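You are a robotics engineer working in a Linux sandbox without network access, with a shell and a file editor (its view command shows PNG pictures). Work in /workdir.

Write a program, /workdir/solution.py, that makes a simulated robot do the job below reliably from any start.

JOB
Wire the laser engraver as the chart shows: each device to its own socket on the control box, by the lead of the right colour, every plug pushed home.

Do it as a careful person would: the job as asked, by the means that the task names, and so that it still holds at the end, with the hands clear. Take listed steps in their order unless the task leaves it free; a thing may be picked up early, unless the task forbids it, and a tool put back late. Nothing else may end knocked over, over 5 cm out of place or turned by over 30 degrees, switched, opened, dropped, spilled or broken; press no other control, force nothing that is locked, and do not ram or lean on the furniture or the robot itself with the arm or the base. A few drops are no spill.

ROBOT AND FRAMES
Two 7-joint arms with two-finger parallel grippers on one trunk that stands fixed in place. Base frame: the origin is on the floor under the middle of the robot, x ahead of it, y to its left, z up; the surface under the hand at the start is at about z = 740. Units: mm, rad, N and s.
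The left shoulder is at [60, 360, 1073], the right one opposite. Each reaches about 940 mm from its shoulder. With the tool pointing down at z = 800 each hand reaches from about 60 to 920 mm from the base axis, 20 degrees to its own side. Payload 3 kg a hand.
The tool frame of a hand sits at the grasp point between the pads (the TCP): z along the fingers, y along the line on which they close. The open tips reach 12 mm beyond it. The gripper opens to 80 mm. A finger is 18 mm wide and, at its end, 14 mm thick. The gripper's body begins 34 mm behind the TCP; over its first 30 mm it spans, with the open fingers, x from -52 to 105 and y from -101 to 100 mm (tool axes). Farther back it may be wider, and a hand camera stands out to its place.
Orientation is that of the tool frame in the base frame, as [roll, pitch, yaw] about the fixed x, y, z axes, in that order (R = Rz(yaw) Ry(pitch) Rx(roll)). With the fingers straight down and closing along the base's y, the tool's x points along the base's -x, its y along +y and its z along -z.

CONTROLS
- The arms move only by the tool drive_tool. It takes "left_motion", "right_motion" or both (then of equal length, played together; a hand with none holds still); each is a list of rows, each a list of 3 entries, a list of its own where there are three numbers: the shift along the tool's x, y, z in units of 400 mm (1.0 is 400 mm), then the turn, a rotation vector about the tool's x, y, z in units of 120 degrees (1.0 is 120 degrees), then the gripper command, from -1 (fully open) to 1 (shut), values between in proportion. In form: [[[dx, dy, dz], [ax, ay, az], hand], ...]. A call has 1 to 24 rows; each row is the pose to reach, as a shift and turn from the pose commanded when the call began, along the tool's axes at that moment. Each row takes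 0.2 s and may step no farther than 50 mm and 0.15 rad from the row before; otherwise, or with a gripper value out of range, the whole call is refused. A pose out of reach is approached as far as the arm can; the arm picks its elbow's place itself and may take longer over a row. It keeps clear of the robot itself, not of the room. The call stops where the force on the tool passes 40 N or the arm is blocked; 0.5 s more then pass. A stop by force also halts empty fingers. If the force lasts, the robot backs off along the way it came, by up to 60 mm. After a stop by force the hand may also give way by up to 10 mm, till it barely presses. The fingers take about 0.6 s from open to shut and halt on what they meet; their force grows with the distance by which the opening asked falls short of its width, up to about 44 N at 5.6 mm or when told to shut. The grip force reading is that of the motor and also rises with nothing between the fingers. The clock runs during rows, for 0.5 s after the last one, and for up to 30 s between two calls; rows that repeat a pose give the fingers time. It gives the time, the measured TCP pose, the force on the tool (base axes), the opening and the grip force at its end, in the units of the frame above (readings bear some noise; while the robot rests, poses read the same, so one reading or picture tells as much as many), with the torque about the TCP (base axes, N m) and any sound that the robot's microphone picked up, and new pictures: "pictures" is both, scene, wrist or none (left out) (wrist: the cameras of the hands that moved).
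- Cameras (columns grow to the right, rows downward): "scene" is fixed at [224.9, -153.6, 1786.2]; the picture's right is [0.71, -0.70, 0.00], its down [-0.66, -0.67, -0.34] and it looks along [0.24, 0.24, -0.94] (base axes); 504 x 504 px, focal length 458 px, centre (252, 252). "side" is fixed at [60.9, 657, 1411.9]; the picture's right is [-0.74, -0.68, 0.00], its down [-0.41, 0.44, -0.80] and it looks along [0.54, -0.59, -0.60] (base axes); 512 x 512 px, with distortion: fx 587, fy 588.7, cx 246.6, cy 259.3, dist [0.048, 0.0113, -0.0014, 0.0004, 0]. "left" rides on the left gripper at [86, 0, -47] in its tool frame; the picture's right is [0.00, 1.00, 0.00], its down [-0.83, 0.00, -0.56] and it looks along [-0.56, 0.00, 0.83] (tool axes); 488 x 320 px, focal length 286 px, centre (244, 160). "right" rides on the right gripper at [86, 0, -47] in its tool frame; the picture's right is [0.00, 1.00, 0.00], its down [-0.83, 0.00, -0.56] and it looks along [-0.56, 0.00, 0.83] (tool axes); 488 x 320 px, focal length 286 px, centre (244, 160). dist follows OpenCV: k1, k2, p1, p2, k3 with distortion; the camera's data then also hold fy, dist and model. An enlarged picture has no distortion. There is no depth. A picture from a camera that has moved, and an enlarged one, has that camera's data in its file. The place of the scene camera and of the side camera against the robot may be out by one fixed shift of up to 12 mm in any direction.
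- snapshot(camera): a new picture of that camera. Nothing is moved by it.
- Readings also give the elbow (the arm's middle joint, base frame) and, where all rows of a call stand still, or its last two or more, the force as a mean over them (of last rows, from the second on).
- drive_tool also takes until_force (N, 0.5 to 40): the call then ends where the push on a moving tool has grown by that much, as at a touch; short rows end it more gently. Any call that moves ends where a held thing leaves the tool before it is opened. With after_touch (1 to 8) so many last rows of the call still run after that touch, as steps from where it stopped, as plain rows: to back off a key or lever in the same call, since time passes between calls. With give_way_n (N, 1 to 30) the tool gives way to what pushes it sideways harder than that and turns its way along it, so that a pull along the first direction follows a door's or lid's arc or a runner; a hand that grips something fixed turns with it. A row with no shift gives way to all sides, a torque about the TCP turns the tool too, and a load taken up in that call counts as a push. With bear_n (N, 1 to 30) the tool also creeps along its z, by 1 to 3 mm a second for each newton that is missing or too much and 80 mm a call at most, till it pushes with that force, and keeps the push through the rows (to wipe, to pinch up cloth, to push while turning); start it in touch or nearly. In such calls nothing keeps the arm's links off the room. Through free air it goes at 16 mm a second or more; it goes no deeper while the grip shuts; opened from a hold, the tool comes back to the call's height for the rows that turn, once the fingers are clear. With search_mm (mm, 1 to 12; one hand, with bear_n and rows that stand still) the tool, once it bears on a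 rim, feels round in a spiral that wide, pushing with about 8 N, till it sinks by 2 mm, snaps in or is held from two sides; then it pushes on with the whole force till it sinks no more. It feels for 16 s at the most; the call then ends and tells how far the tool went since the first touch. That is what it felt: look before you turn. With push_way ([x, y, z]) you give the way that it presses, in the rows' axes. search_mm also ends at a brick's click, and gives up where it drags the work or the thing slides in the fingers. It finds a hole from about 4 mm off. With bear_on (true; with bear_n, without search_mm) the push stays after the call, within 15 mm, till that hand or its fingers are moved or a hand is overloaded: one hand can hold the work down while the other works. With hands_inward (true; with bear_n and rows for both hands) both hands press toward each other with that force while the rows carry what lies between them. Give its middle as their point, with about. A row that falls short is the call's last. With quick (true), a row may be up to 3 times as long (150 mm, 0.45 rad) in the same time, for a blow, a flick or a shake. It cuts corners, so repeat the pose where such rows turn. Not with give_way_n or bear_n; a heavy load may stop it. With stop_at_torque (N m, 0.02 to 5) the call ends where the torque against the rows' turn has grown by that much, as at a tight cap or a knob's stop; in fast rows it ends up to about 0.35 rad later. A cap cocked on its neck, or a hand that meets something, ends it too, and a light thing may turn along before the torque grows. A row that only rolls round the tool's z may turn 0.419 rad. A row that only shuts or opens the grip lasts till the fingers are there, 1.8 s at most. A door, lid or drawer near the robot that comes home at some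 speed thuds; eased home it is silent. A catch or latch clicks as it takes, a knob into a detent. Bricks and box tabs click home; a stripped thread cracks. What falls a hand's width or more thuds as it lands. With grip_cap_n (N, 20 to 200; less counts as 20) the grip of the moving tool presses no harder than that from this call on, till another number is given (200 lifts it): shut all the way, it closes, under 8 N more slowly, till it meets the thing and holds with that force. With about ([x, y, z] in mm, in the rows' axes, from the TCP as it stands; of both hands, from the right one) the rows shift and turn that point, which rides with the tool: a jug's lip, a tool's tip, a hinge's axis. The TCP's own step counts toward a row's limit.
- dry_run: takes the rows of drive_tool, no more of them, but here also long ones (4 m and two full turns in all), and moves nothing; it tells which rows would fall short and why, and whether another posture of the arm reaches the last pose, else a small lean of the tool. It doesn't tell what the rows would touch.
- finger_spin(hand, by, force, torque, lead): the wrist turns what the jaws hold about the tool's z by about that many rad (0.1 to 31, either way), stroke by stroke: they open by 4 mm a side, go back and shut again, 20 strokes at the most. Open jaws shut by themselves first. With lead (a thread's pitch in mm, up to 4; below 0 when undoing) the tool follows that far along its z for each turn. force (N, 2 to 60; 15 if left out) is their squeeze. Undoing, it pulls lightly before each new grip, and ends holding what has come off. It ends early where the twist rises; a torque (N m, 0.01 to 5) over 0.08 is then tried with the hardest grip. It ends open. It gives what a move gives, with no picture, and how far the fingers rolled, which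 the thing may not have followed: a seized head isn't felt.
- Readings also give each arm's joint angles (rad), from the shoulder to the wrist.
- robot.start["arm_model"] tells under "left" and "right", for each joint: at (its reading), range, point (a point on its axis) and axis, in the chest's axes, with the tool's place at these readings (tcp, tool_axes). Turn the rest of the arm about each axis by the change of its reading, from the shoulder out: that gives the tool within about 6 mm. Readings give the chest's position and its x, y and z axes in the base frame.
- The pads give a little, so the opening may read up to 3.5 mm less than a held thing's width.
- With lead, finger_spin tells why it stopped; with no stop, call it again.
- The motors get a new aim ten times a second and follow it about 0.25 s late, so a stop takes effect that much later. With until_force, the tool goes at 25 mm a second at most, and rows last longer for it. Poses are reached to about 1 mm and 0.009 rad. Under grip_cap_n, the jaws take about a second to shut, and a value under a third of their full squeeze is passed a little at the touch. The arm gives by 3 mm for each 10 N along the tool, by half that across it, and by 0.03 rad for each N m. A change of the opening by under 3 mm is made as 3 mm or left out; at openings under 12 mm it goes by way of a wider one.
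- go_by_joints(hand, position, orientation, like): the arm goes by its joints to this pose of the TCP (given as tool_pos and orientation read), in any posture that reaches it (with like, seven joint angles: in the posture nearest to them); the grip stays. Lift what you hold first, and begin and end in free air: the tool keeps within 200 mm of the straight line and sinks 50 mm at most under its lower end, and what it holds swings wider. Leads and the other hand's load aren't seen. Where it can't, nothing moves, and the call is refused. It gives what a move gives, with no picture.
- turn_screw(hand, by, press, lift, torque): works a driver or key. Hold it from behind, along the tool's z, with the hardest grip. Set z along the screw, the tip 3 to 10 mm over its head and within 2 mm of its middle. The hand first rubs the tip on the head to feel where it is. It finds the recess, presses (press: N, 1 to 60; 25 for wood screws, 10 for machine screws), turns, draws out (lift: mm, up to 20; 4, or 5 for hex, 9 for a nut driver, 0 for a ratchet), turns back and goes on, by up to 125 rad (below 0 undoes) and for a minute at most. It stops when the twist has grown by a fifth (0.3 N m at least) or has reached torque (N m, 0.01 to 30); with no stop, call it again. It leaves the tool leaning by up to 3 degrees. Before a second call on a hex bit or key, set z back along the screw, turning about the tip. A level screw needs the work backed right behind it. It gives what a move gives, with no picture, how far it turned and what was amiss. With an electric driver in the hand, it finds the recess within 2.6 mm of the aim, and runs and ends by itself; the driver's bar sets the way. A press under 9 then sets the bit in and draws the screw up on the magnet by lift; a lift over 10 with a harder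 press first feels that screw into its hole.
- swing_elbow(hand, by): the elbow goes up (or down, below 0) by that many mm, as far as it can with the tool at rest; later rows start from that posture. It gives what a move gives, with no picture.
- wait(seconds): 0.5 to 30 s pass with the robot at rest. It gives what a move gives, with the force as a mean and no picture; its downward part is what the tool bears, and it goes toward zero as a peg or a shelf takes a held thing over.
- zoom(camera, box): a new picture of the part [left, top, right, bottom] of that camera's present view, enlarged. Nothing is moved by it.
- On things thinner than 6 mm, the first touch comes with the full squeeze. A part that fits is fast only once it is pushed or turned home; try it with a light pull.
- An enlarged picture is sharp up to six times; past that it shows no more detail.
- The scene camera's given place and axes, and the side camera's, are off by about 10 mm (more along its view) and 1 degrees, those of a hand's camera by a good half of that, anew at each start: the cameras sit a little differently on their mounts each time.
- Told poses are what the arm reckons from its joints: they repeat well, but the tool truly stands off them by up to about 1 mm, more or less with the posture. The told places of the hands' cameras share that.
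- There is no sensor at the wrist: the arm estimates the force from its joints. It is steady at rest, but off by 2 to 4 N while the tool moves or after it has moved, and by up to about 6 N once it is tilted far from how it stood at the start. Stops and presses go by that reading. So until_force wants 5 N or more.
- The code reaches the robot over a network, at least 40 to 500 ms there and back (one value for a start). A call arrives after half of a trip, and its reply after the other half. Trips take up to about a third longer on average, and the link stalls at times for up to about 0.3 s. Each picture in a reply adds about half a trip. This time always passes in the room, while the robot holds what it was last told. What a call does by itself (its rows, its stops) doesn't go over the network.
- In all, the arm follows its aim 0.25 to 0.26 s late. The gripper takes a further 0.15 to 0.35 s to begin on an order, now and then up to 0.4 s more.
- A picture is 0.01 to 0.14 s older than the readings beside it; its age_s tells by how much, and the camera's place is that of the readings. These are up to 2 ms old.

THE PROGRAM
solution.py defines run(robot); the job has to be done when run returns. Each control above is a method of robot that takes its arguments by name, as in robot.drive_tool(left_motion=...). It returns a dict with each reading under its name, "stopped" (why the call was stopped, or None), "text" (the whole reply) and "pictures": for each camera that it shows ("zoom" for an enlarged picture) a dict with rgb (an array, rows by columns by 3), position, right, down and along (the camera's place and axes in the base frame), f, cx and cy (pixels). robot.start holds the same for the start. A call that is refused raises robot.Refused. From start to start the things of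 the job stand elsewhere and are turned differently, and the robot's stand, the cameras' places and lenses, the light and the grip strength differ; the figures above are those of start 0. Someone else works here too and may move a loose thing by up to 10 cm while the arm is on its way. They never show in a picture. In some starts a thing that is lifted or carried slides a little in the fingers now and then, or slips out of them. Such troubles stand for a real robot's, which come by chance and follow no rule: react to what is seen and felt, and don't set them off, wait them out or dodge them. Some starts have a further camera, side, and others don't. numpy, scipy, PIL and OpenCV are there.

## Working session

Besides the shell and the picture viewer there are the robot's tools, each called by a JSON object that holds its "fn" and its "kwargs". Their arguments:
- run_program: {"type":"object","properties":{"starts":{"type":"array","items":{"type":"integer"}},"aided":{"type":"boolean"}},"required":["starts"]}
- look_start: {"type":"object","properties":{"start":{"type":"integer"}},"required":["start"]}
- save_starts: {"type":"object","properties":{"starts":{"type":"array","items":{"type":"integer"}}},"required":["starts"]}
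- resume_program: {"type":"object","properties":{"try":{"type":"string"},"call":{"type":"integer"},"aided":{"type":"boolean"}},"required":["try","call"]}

Start 0 reads:
clock: 0.0
left_tool_pos: [594.2, 200.1, 1060.0]
left_orientation: [-3.141, 0.0, -3.141]
left_ft_force: [0.0, 0.0, 0.0]
left_wrist_torque: [0.0, 0.0, 0.0]
left_finger_gap: 79.9
left_finger_force: 0.0
left_joint angles: [0.206, 0.04, 0.086, 2.047, -0.003, 1.054, 0.293]
left_elbow: [151.0, 333.9, 1385.0]
right_tool_pos: [627.8, -286.8, 1016.4]
right_orientation: [-3.141, 0.0, -3.142]
right_ft_force: [0.0, 0.0, 0.0]
right_wrist_torque: [0.0, 0.0, 0.0]
right_finger_gap: 79.9
right_finger_force: 0.0
right_joint angles: [0.094, 0.129, 0.035, 2.051, -0.005, 0.962, 0.133]
right_elbow: [181.8, -346.0, 1376.1]
chest position: [-0.2, -0.1, 1073.1]
chest axes: [[1.0, 0.0, 0.0], [0.0, 1.0, 0.0], [0.0, 0.0, 1.0]]
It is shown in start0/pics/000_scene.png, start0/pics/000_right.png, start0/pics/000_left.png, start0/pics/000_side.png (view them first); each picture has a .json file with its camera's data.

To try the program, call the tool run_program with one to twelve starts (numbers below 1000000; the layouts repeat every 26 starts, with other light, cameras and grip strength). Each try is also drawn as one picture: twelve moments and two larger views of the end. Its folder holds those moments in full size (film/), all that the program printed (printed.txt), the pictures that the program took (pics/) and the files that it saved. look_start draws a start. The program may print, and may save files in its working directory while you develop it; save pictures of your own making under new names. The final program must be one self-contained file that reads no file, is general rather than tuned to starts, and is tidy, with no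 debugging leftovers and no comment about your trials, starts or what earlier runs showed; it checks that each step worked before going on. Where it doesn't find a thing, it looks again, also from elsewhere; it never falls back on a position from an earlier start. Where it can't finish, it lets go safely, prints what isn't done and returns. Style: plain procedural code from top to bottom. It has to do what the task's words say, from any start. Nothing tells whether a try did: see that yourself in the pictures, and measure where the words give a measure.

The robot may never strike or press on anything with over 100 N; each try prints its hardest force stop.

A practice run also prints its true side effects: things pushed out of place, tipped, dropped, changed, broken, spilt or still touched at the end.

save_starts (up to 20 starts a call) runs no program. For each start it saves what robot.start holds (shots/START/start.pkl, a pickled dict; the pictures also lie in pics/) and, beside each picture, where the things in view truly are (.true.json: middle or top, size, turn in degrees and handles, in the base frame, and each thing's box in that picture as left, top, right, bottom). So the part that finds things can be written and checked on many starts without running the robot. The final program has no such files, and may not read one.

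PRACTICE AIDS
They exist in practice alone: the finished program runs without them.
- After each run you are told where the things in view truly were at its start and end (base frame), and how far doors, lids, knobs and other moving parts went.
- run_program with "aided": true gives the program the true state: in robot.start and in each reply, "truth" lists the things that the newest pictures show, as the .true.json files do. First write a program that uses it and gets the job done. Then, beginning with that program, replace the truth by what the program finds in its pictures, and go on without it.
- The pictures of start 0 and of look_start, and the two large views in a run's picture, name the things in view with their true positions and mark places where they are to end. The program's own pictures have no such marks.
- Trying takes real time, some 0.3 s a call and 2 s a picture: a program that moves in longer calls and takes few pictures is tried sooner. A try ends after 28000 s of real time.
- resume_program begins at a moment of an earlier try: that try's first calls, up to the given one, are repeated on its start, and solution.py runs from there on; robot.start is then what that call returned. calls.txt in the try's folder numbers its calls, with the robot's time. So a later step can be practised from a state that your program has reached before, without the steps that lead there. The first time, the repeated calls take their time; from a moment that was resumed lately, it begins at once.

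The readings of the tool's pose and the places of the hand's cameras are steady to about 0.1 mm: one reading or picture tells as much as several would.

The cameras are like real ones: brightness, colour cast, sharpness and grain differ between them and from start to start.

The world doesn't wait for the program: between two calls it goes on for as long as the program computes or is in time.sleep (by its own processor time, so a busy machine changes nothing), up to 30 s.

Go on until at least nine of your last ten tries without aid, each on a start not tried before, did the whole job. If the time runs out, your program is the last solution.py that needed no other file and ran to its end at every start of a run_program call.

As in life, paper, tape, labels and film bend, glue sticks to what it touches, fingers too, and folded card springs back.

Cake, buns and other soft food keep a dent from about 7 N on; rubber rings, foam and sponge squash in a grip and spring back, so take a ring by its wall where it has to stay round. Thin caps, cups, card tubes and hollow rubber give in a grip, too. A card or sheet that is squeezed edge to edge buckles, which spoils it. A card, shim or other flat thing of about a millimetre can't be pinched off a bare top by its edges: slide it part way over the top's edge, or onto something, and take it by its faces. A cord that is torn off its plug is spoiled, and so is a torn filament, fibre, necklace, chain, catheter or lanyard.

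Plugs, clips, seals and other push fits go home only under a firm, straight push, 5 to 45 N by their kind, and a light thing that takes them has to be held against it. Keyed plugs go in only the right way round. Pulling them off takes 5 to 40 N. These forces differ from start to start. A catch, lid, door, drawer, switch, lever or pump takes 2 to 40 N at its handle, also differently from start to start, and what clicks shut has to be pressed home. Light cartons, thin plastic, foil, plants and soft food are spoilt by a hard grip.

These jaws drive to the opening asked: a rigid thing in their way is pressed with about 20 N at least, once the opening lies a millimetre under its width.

```bash
cd /workdir; ls -laR . | head -60; cat start0/pics/*.json | head -150; nproc; free -g; python3 -V; pip list 2>/dev/null
```

```text
.:
total 16
drwxr-xr-x  4 agent agent 4096 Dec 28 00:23 .
drwxr-xr-x 22 root  root  4096 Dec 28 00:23 ..
drwxr-xr-x  2 agent agent 4096 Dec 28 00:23 pics
drwxr-xr-x  3 agent agent 4096 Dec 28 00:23 start0

./pics:
total 8
drwxr-xr-x 2 agent agent 4096 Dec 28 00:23 .
drwxr-xr-x 4 agent agent 4096 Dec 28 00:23 ..

./start0:
total 12
drwxr-xr-x 3 agent agent 4096 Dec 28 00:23 .
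drwxr-xr-x 4 agent agent 4096 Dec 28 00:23 ..
drwxr-xr-x 2 agent agent 4096 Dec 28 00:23 pics

./start0/pics:
total 1228
drwxr-xr-x 2 agent agent   4096 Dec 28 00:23 .
drwxr-xr-x 3 agent agent   4096 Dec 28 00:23 ..
-rw-r--r-- 1 agent agent    192 Jan  1  1970 000_left.json
-rw-r--r-- 1 agent agent 228331 Jan  1  1970 000_left.png
-rw-r--r-- 1 agent agent    193 Jan  1  1970 000_right.json
-rw-r--r-- 1 agent agent 179483 Jan  1  1970 000_right.png
-rw-r--r-- 1 agent agent    197 Jan  1  1970 000_scene.json
-rw-r--r-- 1 agent agent 411500 Jan  1  1970 000_scene.png
-rw-r--r-- 1 agent agent    273 Jan  1  1970 000_side.json
-rw-r--r-- 1 agent agent 408206 Jan  1  1970 000_side.png
{"position": [508.6, 201.6, 1108.3], "right": [0.0014, 1.0, 0.0014], "down": [0.8267, -0.002, 0.5626], "along": [0.5626, 0.0004, -0.8267], "f": 286.5, "cx": 244.0, "cy": 160.0, "age_s": 0.077}{"position": [542.9, -286.8, 1064.5], "right": [0.0019, 1.0, 0.0017], "down": [0.8265, -0.0025, 0.5629], "along": [0.5629, 0.0003, -0.8265], "f": 286.5, "cx": 244.0, "cy": 160.0, "age_s": 0.09}{"position": [224.9, -153.6, 1786.2], "right": [0.7123, -0.7019, 0.0], "down": [-0.6603, -0.6701, -0.3389], "along": [0.2379, 0.2414, -0.9408], "f": 457.9, "cx": 252.0, "cy": 252.0, "age_s": 0.068}{"position": [60.9, 657.0, 1411.9], "right": [-0.7356, -0.6774, 0.0], "down": [-0.4072, 0.4422, -0.7992], "along": [0.5414, -0.5879, -0.6011], "f": 587.0, "cx": 246.6, "cy": 259.3, "fy": 588.7, "dist": [0.048, 0.0113, -0.0014, 0.0004, 0], "model": "radial", "age_s": 0.066}2
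               total        used        free      shared  buff/cache   available
Mem:               3           0           3           0           0           3
Swap:              0           0           0
Python 3.13.15
```

View /workdir/start0/pics/000_scene.png

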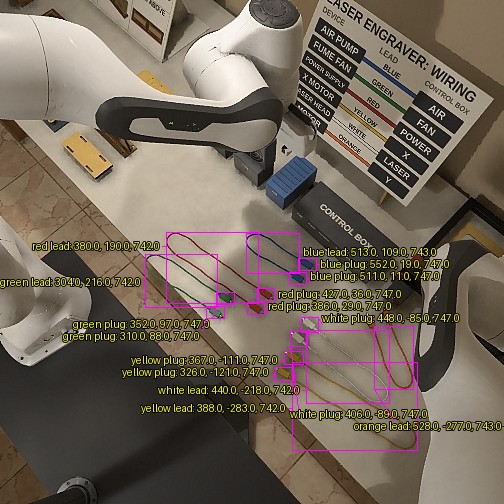

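View /workdir/start0/pics/000_right.png

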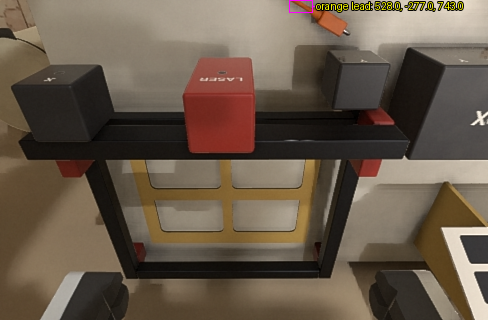

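View /workdir/start0/pics/000_left.png

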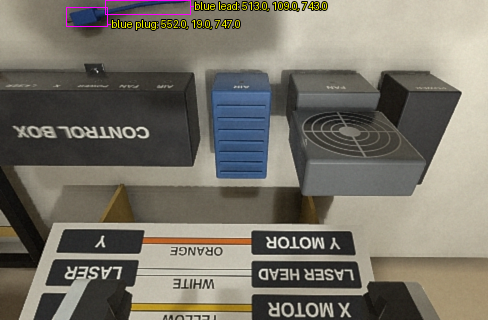

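View /workdir/start0/pics/000_side.png

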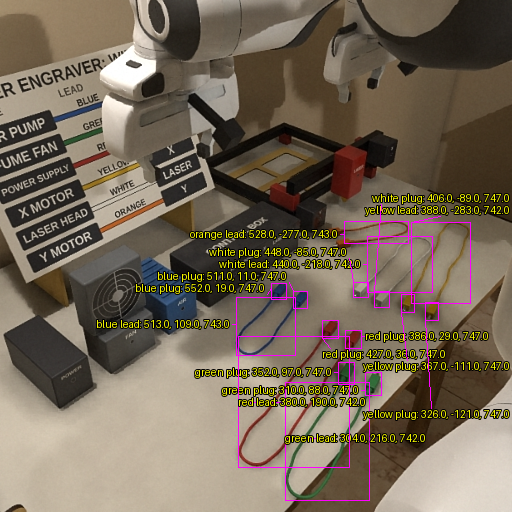

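{"fn": "save_starts", "kwargs": {"starts": [0,1,2,3,4,5,6,7,8,9,10,11,12]}}

```text
shots/0: start.pkl, pics/000_scene.true.json, pics/000_right.true.json, pics/000_left.true.json, pics/000_side.true.json
shots/1: start.pkl, pics/000_scene.true.json, pics/000_right.true.json, pics/000_left.true.json, pics/000_side.true.json
shots/2: start.pkl, pics/000_scene.true.json, pics/000_right.true.json, pics/000_left.true.json, pics/000_side.true.json
shots/3: start.pkl, pics/000_scene.true.json, pics/000_right.true.json, pics/000_left.true.json, pics/000_side.true.json
shots/4: start.pkl, pics/000_scene.true.json, pics/000_right.true.json, pics/000_left.true.json, pics/000_side.true.json
shots/5: start.pkl, pics/000_scene.true.json, pics/000_right.true.json, pics/000_left.true.json, pics/000_side.true.json
shots/6: start.pkl, pics/000_scene.true.json, pics/000_right.true.json, pics/000_left.true.json, pics/000_side.true.json
shots/7: start.pkl, pics/000_scene.true.json, pics/000_right.true.json, pics/000_left.true.json, pics/000_side.true.json
shots/8: start.pkl, pics/000_scene.true.json, pics/000_right.true.json, pics/000_left.true.json, pics/000_side.true.json
shots/9: start.pkl, pics/000_scene.true.json, pics/000_right.true.json, pics/000_left.true.json, pics/000_side.true.json
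shots/10: start.pkl, pics/000_scene.true.json, pics/000_right.true.json, pics/000_left.true.json, pics/000_side.true.json
shots/11: start.pkl, pics/000_scene.true.json, pics/000_right.true.json, pics/000_left.true.json, pics/000_side.true.json
shots/12: start.pkl, pics/000_scene.true.json, pics/000_right.true.json, pics/000_left.true.json, pics/000_side.true.json
```

```bash
cd /workdir; python3 -c "
import numpy, scipy, PIL, cv2
print(numpy.__version__, scipy.__version__, PIL.__version__, cv2.__version__)
"; ls /usr/share/fonts -R | head -30; python3 -c "import matplotlib; print(matplotlib.__version__)"; python3 -c "import torch"; python3 -c "import sklearn"; which gcc g++
```

```text
2.3.5 1.16.1 12.3.0 4.12.0ls: cannot access '/usr/share/fonts': No such file or directory
Traceback (most recent call last):
  File "<string>", line 1, in <module>
    import matplotlib; print(matplotlib.__version__)
    ^^^^^^^^^^^^^^^^^
ModuleNotFoundError: No module named 'matplotlib'
Traceback (most recent call last):
  File "<string>", line 1, in <module>
    import torch
ModuleNotFoundError: No module named 'torch'
Traceback (most recent call last):
  File "<string>", line 1, in <module>
    import sklearn
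ModuleNotFoundError: No module named 'sklearn'
which: no gcc in (/usr/local/sbin:/usr/local/bin:/usr/sbin:/usr/bin:/sbin:/bin)
which: no g++ in (/usr/local/sbin:/usr/local/bin:/usr/sbin:/usr/bin:/sbin:/bin)
```

{"fn": "save_starts", "kwargs": {"starts": [13,14,15,16,17,18,19,20,21,22,23,24,25]}}

```text
shots/13: start.pkl, pics/000_scene.true.json, pics/000_right.true.json, pics/000_left.true.json, pics/000_side.true.json
shots/14: start.pkl, pics/000_scene.true.json, pics/000_right.true.json, pics/000_left.true.json, pics/000_side.true.json
shots/15: start.pkl, pics/000_scene.true.json, pics/000_right.true.json, pics/000_left.true.json, pics/000_side.true.json
shots/16: start.pkl, pics/000_scene.true.json, pics/000_right.true.json, pics/000_left.true.json, pics/000_side.true.json
shots/17: start.pkl, pics/000_scene.true.json, pics/000_right.true.json, pics/000_left.true.json, pics/000_side.true.json
shots/18: start.pkl, pics/000_scene.true.json, pics/000_right.true.json, pics/000_left.true.json, pics/000_side.true.json
shots/19: start.pkl, pics/000_scene.true.json, pics/000_right.true.json, pics/000_left.true.json, pics/000_side.true.json
shots/20: start.pkl, pics/000_scene.true.json, pics/000_right.true.json, pics/000_left.true.json, pics/000_side.true.json
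shots/21: start.pkl, pics/000_scene.true.json, pics/000_right.true.json, pics/000_left.true.json, pics/000_side.true.json
shots/22: start.pkl, pics/000_scene.true.json, pics/000_right.true.json, pics/000_left.true.json, pics/000_side.true.json
shots/23: start.pkl, pics/000_scene.true.json, pics/000_right.true.json, pics/000_left.true.json, pics/000_side.true.json
shots/24: start.pkl, pics/000_scene.true.json, pics/000_right.true.json, pics/000_left.true.json, pics/000_side.true.json
shots/25: start.pkl, pics/000_scene.true.json, pics/000_right.true.json, pics/000_left.true.json, pics/000_side.true.json
```

```bash
cd /workdir; ls shots/0 shots/0/pics; cat shots/0/pics/000_scene.true.json; echo; python3 -c "
import pickle
d=pickle.load(open('shots/0/start.pkl','rb'))
for k,v in d.items():
    if k=='pictures':
        for c,p in v.items(): print(c,{a:(b if a!='rgb' else b.shape) for a,b in p.items()})
    else: print(k,':',v)
"
```

```text
shots/0:
pics
start.pkl

shots/0/pics:
000_left.json
000_left.png
000_left.true.json
000_right.json
000_right.png
000_right.true.json
000_scene.json
000_scene.png
000_scene.true.json
000_side.json
000_side.png
000_side.true.json
{"time_s": 0.0, "things": [{"name": "blue lead", "centre": [513.0, 109.0, 743.0], "corners": [[548.0, 41.0, 747.0], [516.0, 168.0, 742.0], [485.0, 163.0, 742.0], [506.0, 33.0, 747.0]], "top_z": 747.0, "box": [246, 233, 299, 273]}, {"name": "blue plug", "centre": [552.0, 19.0, 747.0], "size": [14.0, 14.0, 48.0], "yaw": -91.0, "tilt": 90, "foot_top_z": [740.0, 754.0], "box": [298, 258, 316, 270]}, {"name": "blue plug", "centre": [511.0, 11.0, 747.0], "size": [14.0, 14.0, 48.0], "yaw": -83.0, "tilt": 90, "foot_top_z": [740.0, 754.0], "box": [289, 272, 306, 284]}, {"name": "green lead", "centre": [304.0, 216.0, 742.0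], "corners": [[347.0, 119.0, 747.0], [298.0, 304.0, 742.0], [269.0, 296.0, 742.0], [306.0, 110.0, 747.0]], "top_z": 747.0, "box": [145, 254, 217, 307]}, {"name": "green plug", "centre": [352.0, 97.0, 747.0], "size": [14.0, 14.0, 48.0], "yaw": -147.0, "tilt": 90, "foot_top_z": [740.0, 754.0], "box": [216, 292, 234, 304]}, {"name": "green plug", "centre": [310.0, 88.0, 747.0], "size": [14.0, 14.0, 48.0], "yaw": -166.0, "tilt": 90, "foot_top_z": [740.0, 754.0], "box": [206, 306, 224, 318]}, {"name": "red lead", "centre": [380.0, 190.0, 742.0], "corners": [[424.0, 58.0, 747.0], [376.0, 311.0, 742.0], [344.0, 305.0, 742.0], [382.0, 51.0, 747.0]], "top_z": 747.0, "box": [166, 232, 258, 303]}, {"name": "red plug", "centre": [427.0, 36.0, 747.0], "size": [14.0, 14.0, 48.0], "yaw": -93.0, "tilt": 90, "foot_top_z": [740.0, 754.0], "box": [257, 288, 274, 300]}, {"name": "red plug", "centre": [386.0, 29.0, 747.0], "size": [14.0, 14.0, 48.0], "yaw": -133.0, "tilt": 90, "foot_top_z": [740.0, 754.0], "box": [247, 302, 264, 314]}, {"name": "yellow lead", "centre": [388.0, -283.0, 742.0], "corners": [[437.0, -409.0, 742.0], [372.0, -132.0, 747.0], [332.0, -142.0, 747.0], [403.0, -415.0, 742.0]], "top_z": 747.0, "box": [292, 362, 417, 450]}, {"name": "yellow plug", "centre": [367.0, -111.0, 747.0], "size": [14.0, 14.0, 48.0], "yaw": -115.0, "tilt": 90, "foot_top_z": [740.0, 754.0], "box": [284, 351, 303, 364]}, {"name": "yellow plug", "centre": [326.0, -121.0, 747.0], "size": [14.0, 14.0, 48.0], "yaw": -107.0, "tilt": 90, "foot_top_z": [740.0, 754.0], "box": [275, 367, 293, 380]}, {"name": "white lead", "centre": [440.0, -218.0, 742.0], "corners": [[463.0, -310.0, 742.0], [450.0, -107.0, 747.0], [408.0, -111.0, 747.0], [431.0, -310.0, 742.0]], "top_z": 747.0, "box": [306, 330, 389, 403]},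 {"name": "white plug", "centre": [448.0, -85.0, 747.0], "size": [14.0, 14.0, 48.0], "yaw": -118.0, "tilt": 90, "foot_top_z": [740.0, 754.0], "box": [301, 317, 318, 332]}, {"name": "white plug", "centre": [406.0, -89.0, 747.0], "size": [14.0, 14.0, 48.0], "yaw": -92.0, "tilt": 90, "foot_top_z": [740.0, 754.0], "box": [290, 331, 307, 346]}, {"name": "orange lead", "centre": [528.0, -277.0, 743.0], "corners": [[581.0, -220.0, 747.0], [544.0, -201.0, 747.0], [489.0, -320.0, 742.0], [516.0, -335.0, 742.0]], "top_z": 747.0, "box": [374, 326, 413, 389]}]}
stopped : None
text : clock: 0.0
left_tool_pos: [594.2, 200.1, 1060.0]
left_orientation: [-3.141, 0.0, -3.141]
left_ft_force: [0.0, 0.0, 0.0]
left_wrist_torque: [0.0, 0.0, 0.0]
left_finger_gap: 79.9
left_finger_force: 0.0
left_joint angles: [0.206, 0.04, 0.086, 2.047, -0.003, 1.054, 0.293]
left_elbow: [151.0, 333.9, 1385.0]
right_tool_pos: [627.8, -286.8, 1016.4]
right_orientation: [-3.141, 0.0, -3.142]
right_ft_force: [0.0, 0.0, 0.0]
right_wrist_torque: [0.0, 0.0, 0.0]
right_finger_gap: 79.9
right_finger_force: 0.0
right_joint angles: [0.094, 0.129, 0.035, 2.051, -0.005, 0.962, 0.133]
right_elbow: [181.8, -346.0, 1376.1]
chest position: [-0.2, -0.1, 1073.1]
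chest axes: [[1.0, 0.0, 0.0], [0.0, 1.0, 0.0], [0.0, 0.0, 1.0]]
clock : 0.0
left_tool_pos : [594.2, 200.1, 1060.0]
left_orientation : [-3.141, 0.0, -3.141]
left_ft_force : [0.0, 0.0, 0.0]
left_wrist_torque : [0.0, 0.0, 0.0]
left_finger_gap : 79.9
left_finger_force : 0.0
left_joint angles : [0.206, 0.04, 0.086, 2.047, -0.003, 1.054, 0.293]
left_elbow : [151.0, 333.9, 1385.0]
right_tool_pos : [627.8, -286.8, 1016.4]
right_orientation : [-3.141, 0.0, -3.142]
right_ft_force : [0.0, 0.0, 0.0]
right_wrist_torque : [0.0, 0.0, 0.0]
right_finger_gap : 79.9
right_finger_force : 0.0
right_joint angles : [0.094, 0.129, 0.035, 2.051, -0.005, 0.962, 0.133]
right_elbow : [181.8, -346.0, 1376.1]
chest position : [-0.2, -0.1, 1073.1]
chest axes : [[1.0, 0.0, 0.0], [0.0, 1.0, 0.0], [0.0, 0.0, 1.0]]
scene {'position': array([ 224.9, -153.6, 1786.2]), 'right': array([ 0.7123, -0.7019,  0.    ]), 'down': array([-0.6603, -0.6701, -0.3389]), 'along': array([ 0.2379,  0.2414, -0.9408]), 'f': 457.9, 'cx': 252.0, 'cy': 252.0, 'age_s': 0.068, 'rgb': (504, 504, 3)}
right {'position': array([ 542.9, -286.8, 1064.5]), 'right': array([0.0019, 1.    , 0.0017]), 'down': array([ 0.8265, -0.0025,  0.5629]), 'along': array([ 5.629e-01,  3.000e-04, -8.265e-01]), 'f': 286.5, 'cx': 244.0, 'cy': 160.0, 'age_s': 0.09, 'rgb': (320, 488, 3)}
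left {'position': array([ 508.6,  201.6, 1108.3]), 'right': array([0.0014, 1.    , 0.0014]), 'down': array([ 0.8267, -0.002 ,  0.5626]), 'along': array([ 5.626e-01,  4.000e-04, -8.267e-01]), 'f': 286.5, 'cx': 244.0, 'cy': 160.0, 'age_s': 0.077, 'rgb': (320, 488, 3)}
side {'position': array([  60.9,  657. , 1411.9]), 'right': array([-0.7356, -0.6774,  0.    ]), 'down': array([-0.4072,  0.4422, -0.7992]), 'along': array([ 0.5414, -0.5879, -0.6011]), 'f': 587.0, 'cx': 246.6, 'cy': 259.3, 'fy': 588.7, 'dist': array([ 0.048 ,  0.0113, -0.0014,  0.0004,  0.    ]), 'model': 'radial', 'age_s': 0.066, 'rgb': (512, 512, 3)}
arm_model : {'left': {'at': [0.20543, 0.04049, 0.08622, 2.04779, -0.00349, 1.05383, 0.29356], 'range': [[-2.86234, 2.86234], [-1.72788, 1.72788], [-2.86234, 2.86234], [0.10472, 3.03687], [-2.86234, 2.86234], [-0.57596, 3.12414], [-3.64774, 2.07694]], 'point': [[60.0, 360.0, 0.0], [60.0, 360.0, 0.0], [72.5, 357.4, 315.7], [151.5, 333.7, 312.4], [510.1, 225.6, 194.1], [510.1, 225.6, 194.1], [594.3, 200.1, 87.1]], 'axis': [[0.0, 0.0, -1.0], [0.2041, 0.979, 0.0], [-0.0397, 0.0083, -0.9992], [0.2875, 0.9578, -0.0035], [-0.8319, 0.2515, 0.4947], [0.2892, 0.9573, -0.0005], [0.0006, 0.0004, 1.0]], 'slides': [False, False, False, False, False, False, False], 'tcp': [594.2, 200.1, -12.9], 'tool_axes': [[-1.0, -0.0002, 0.0006], [-0.0002, 1.0, -0.0004], [-0.0006, -0.0004, -1.0]]}, 'right': {'at': [0.09477, 0.12968, 0.03473, 2.05076, -0.00559, 0.9615, 0.13265], 'range': [[-2.86234, 2.86234], [-1.72788, 1.72788], [-2.86234, 2.86234], [0.10472, 3.03687], [-2.86234, 2.86234], [-0.57596, 3.12414], [-3.64774, 2.07694]], 'point': [[60.0, -360.0, 0.0], [60.0, -360.0, 0.0], [100.7, -356.1, 313.3], [181.8, -345.5, 302.7], [540.8, -298.2, 150.4], [540.8, -298.2, 150.4], [628.0, -286.6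, 43.4]], 'axis': [[0.0, 0.0, 1.0], [-0.0947, 0.9955, 0.0], [0.1288, 0.0123, 0.9916], [-0.1288, 0.9917, 0.0045], [0.8126, 0.1082, -0.5726], [-0.132, 0.9912, -0.0001], [-0.0004, -0.0002, -1.0]], 'slides': [False, False, False, False, False, False, False], 'tcp': [627.9, -286.6, -56.6], 'tool_axes': [[-1.0, 0.0002, 0.0004], [0.0002, 1.0, -0.0002], [-0.0004, -0.0002, -1.0]]}}
```

```bash
cd /workdir; mkdir -p v; cat > mont.py <<'E'
import sys,cv2,numpy as np
def mont(files,out,cols=3,scale=1.0,labels=None):
    ims=[cv2.imread(f) if isinstance(f,str) else f for f in files]
    ims=[cv2.resize(i,None,fx=scale,fy=scale,interpolation=cv2.INTER_CUBIC if scale>1 else cv2.INTER_AREA) for i in ims]
    h=max(i.shape[0] for i in ims);w=max(i.shape[1] for i in ims)
    rows=(len(ims)+cols-1)//cols
    M=np.zeros((rows*h,cols*w,3),np.uint8)
    for k,i in enumerate(ims):
        r,c=divmod(k,cols)
        if i.ndim==2: i=cv2.cvtColor(i,cv2.COLOR_GRAY2BGR)
        M[r*h:r*h+i.shape[0],c*w:c*w+i.shape[1]]=i
        t=labels[k] if labels else (files[k].split('/')[-1][:-4] if isinstance(files[k],str) else str(k))
        cv2.putText(M,t,(c*w+3,r*h+14),0,0.5,(0,255,255),1)
    cv2.imwrite(out,M)
if __name__=='__main__':
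    mont(sys.argv[4:],sys.argv[1],int(sys.argv[2]),float(sys.argv[3]))
E
python3 -c "
from mont import mont
mont([f'shots/{i}/pics/000_scene.png' for i in range(9)],'v/a.png',3,1,[str(i) for i in range(9)])
mont([f'shots/{i}/pics/000_side.png' for i in range(9)],'v/b.png',3,1,[str(i) for i in range(9)])
"
```

```text
(no output)
```

View /workdir/v/a.png

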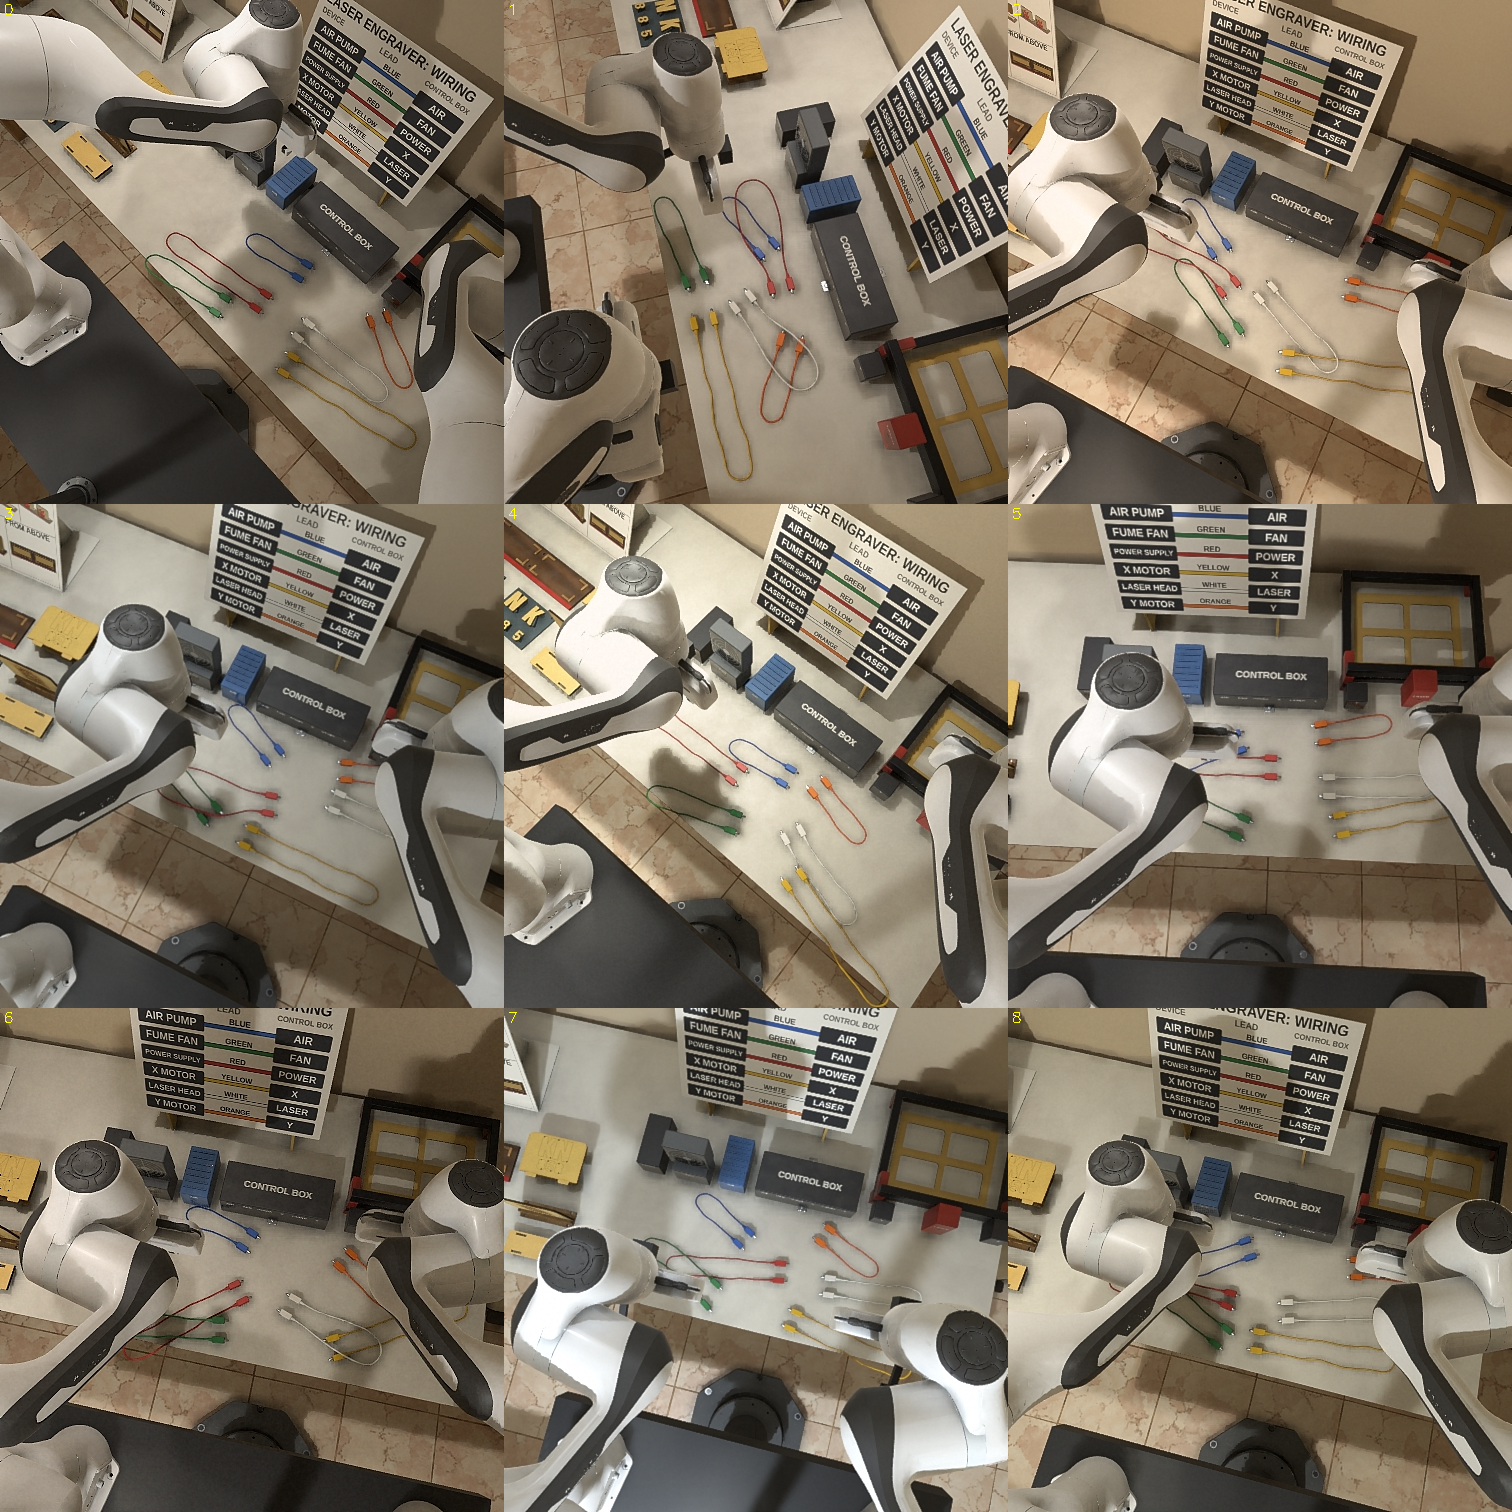

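View /workdir/v/b.png

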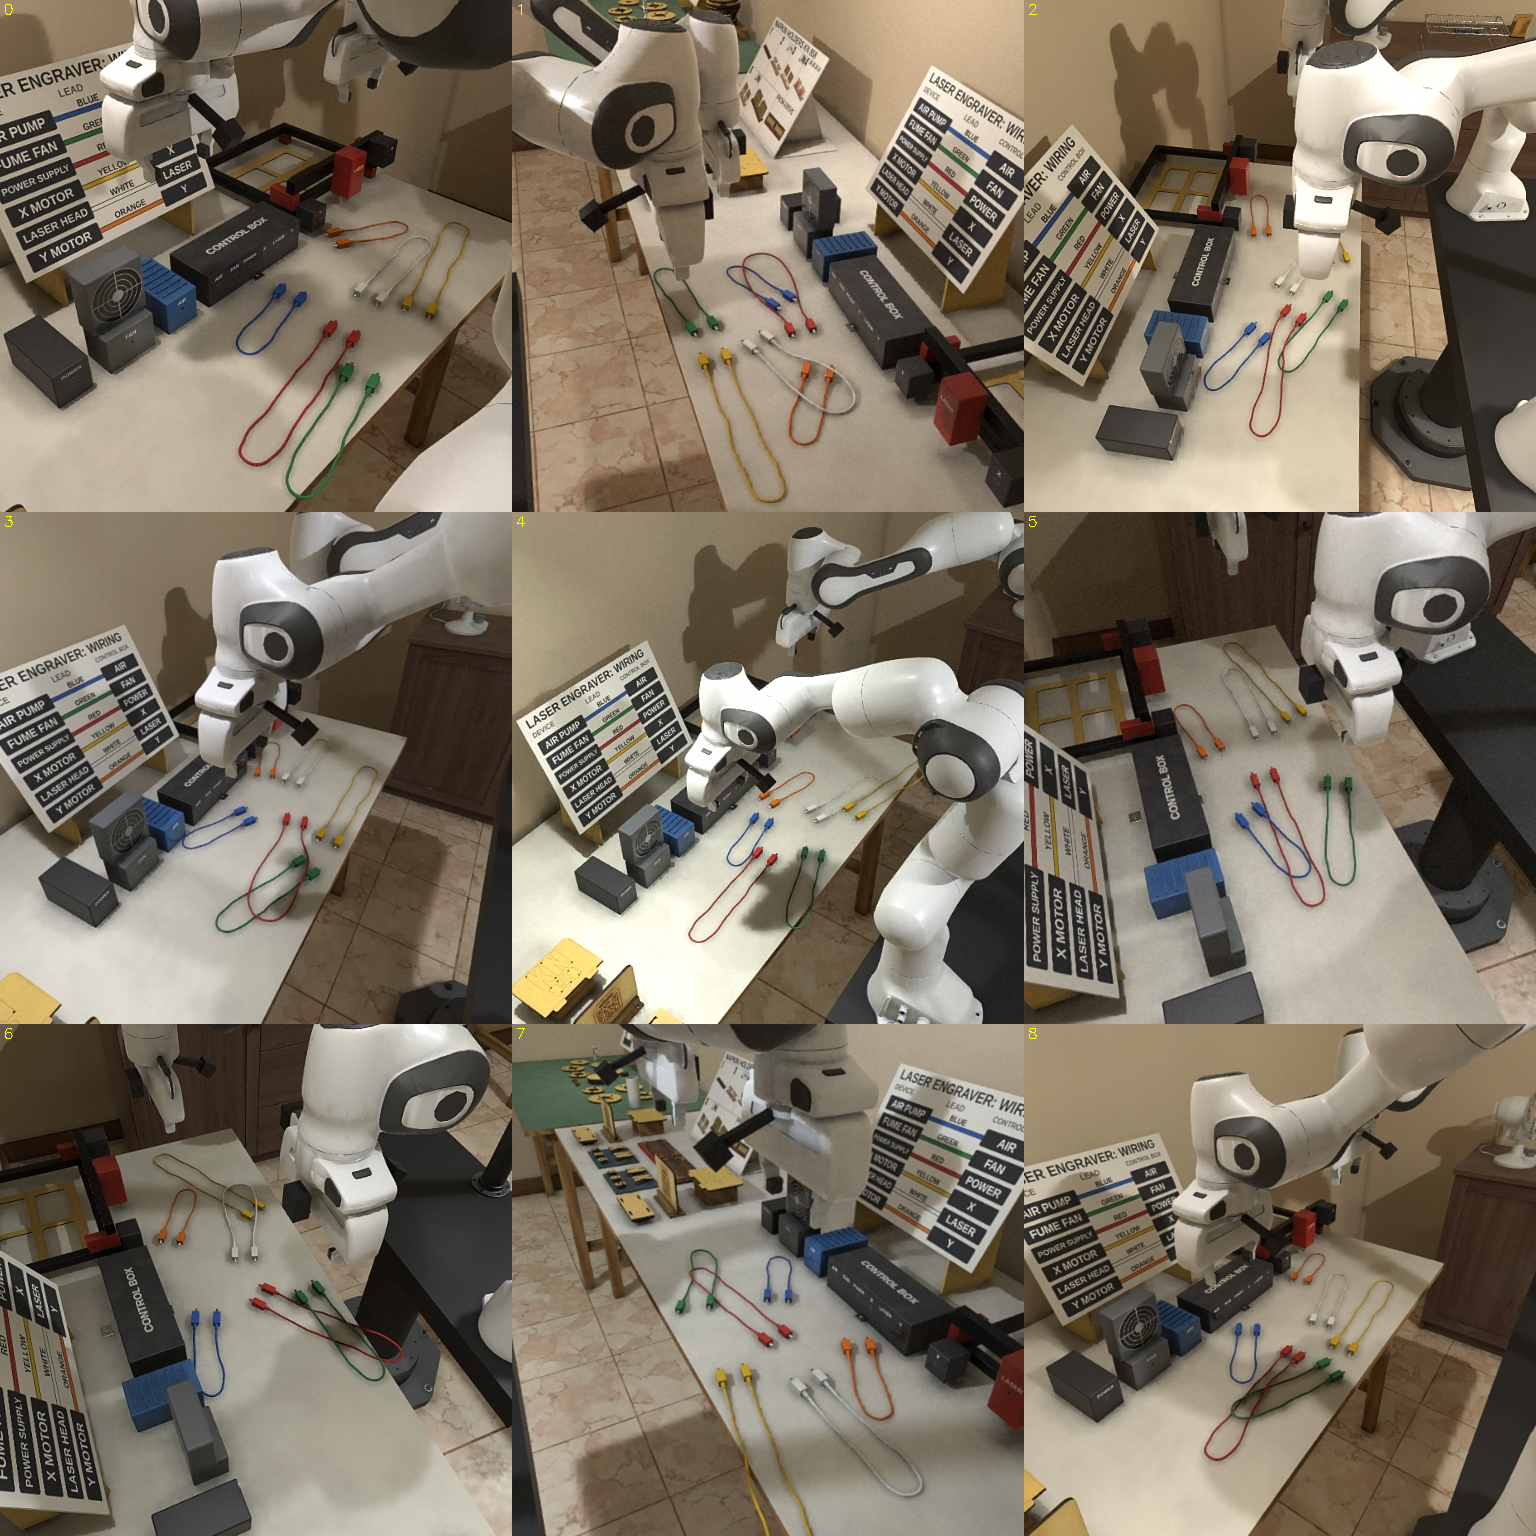

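```bash
cd /workdir; python3 -c "
from mont import mont
mont([f'shots/{i}/pics/000_scene.png' for i in range(9,26)],'v/a.png',5,0.75,[str(i) for i in range(9,26)])
"
python3 - <<'E'
import json,pickle,glob
names=set()
for i in range(26):
    d=pickle.load(open(f'/workdir/shots/{i}/start.pkl','rb'))
    print(i,d['left_tool_pos'],d['left_orientation'],d['right_tool_pos'],d['right_orientation'],d['chest position'],d['arm_model']['left']['point'][0], [(c,d[c]['f'],d[c]['rgb'].shape[:2]) for c in ('left','right','scene')])
    for f in glob.glob(f'/workdir/shots/{i}/pics/*.true.json'):
        for t in json.load(open(f))['things']: names.add(t['name'])
print(names)
E
```

```text
Traceback (most recent call last):
  File "<stdin>", line 5, in <module>
KeyError: 'left'
```

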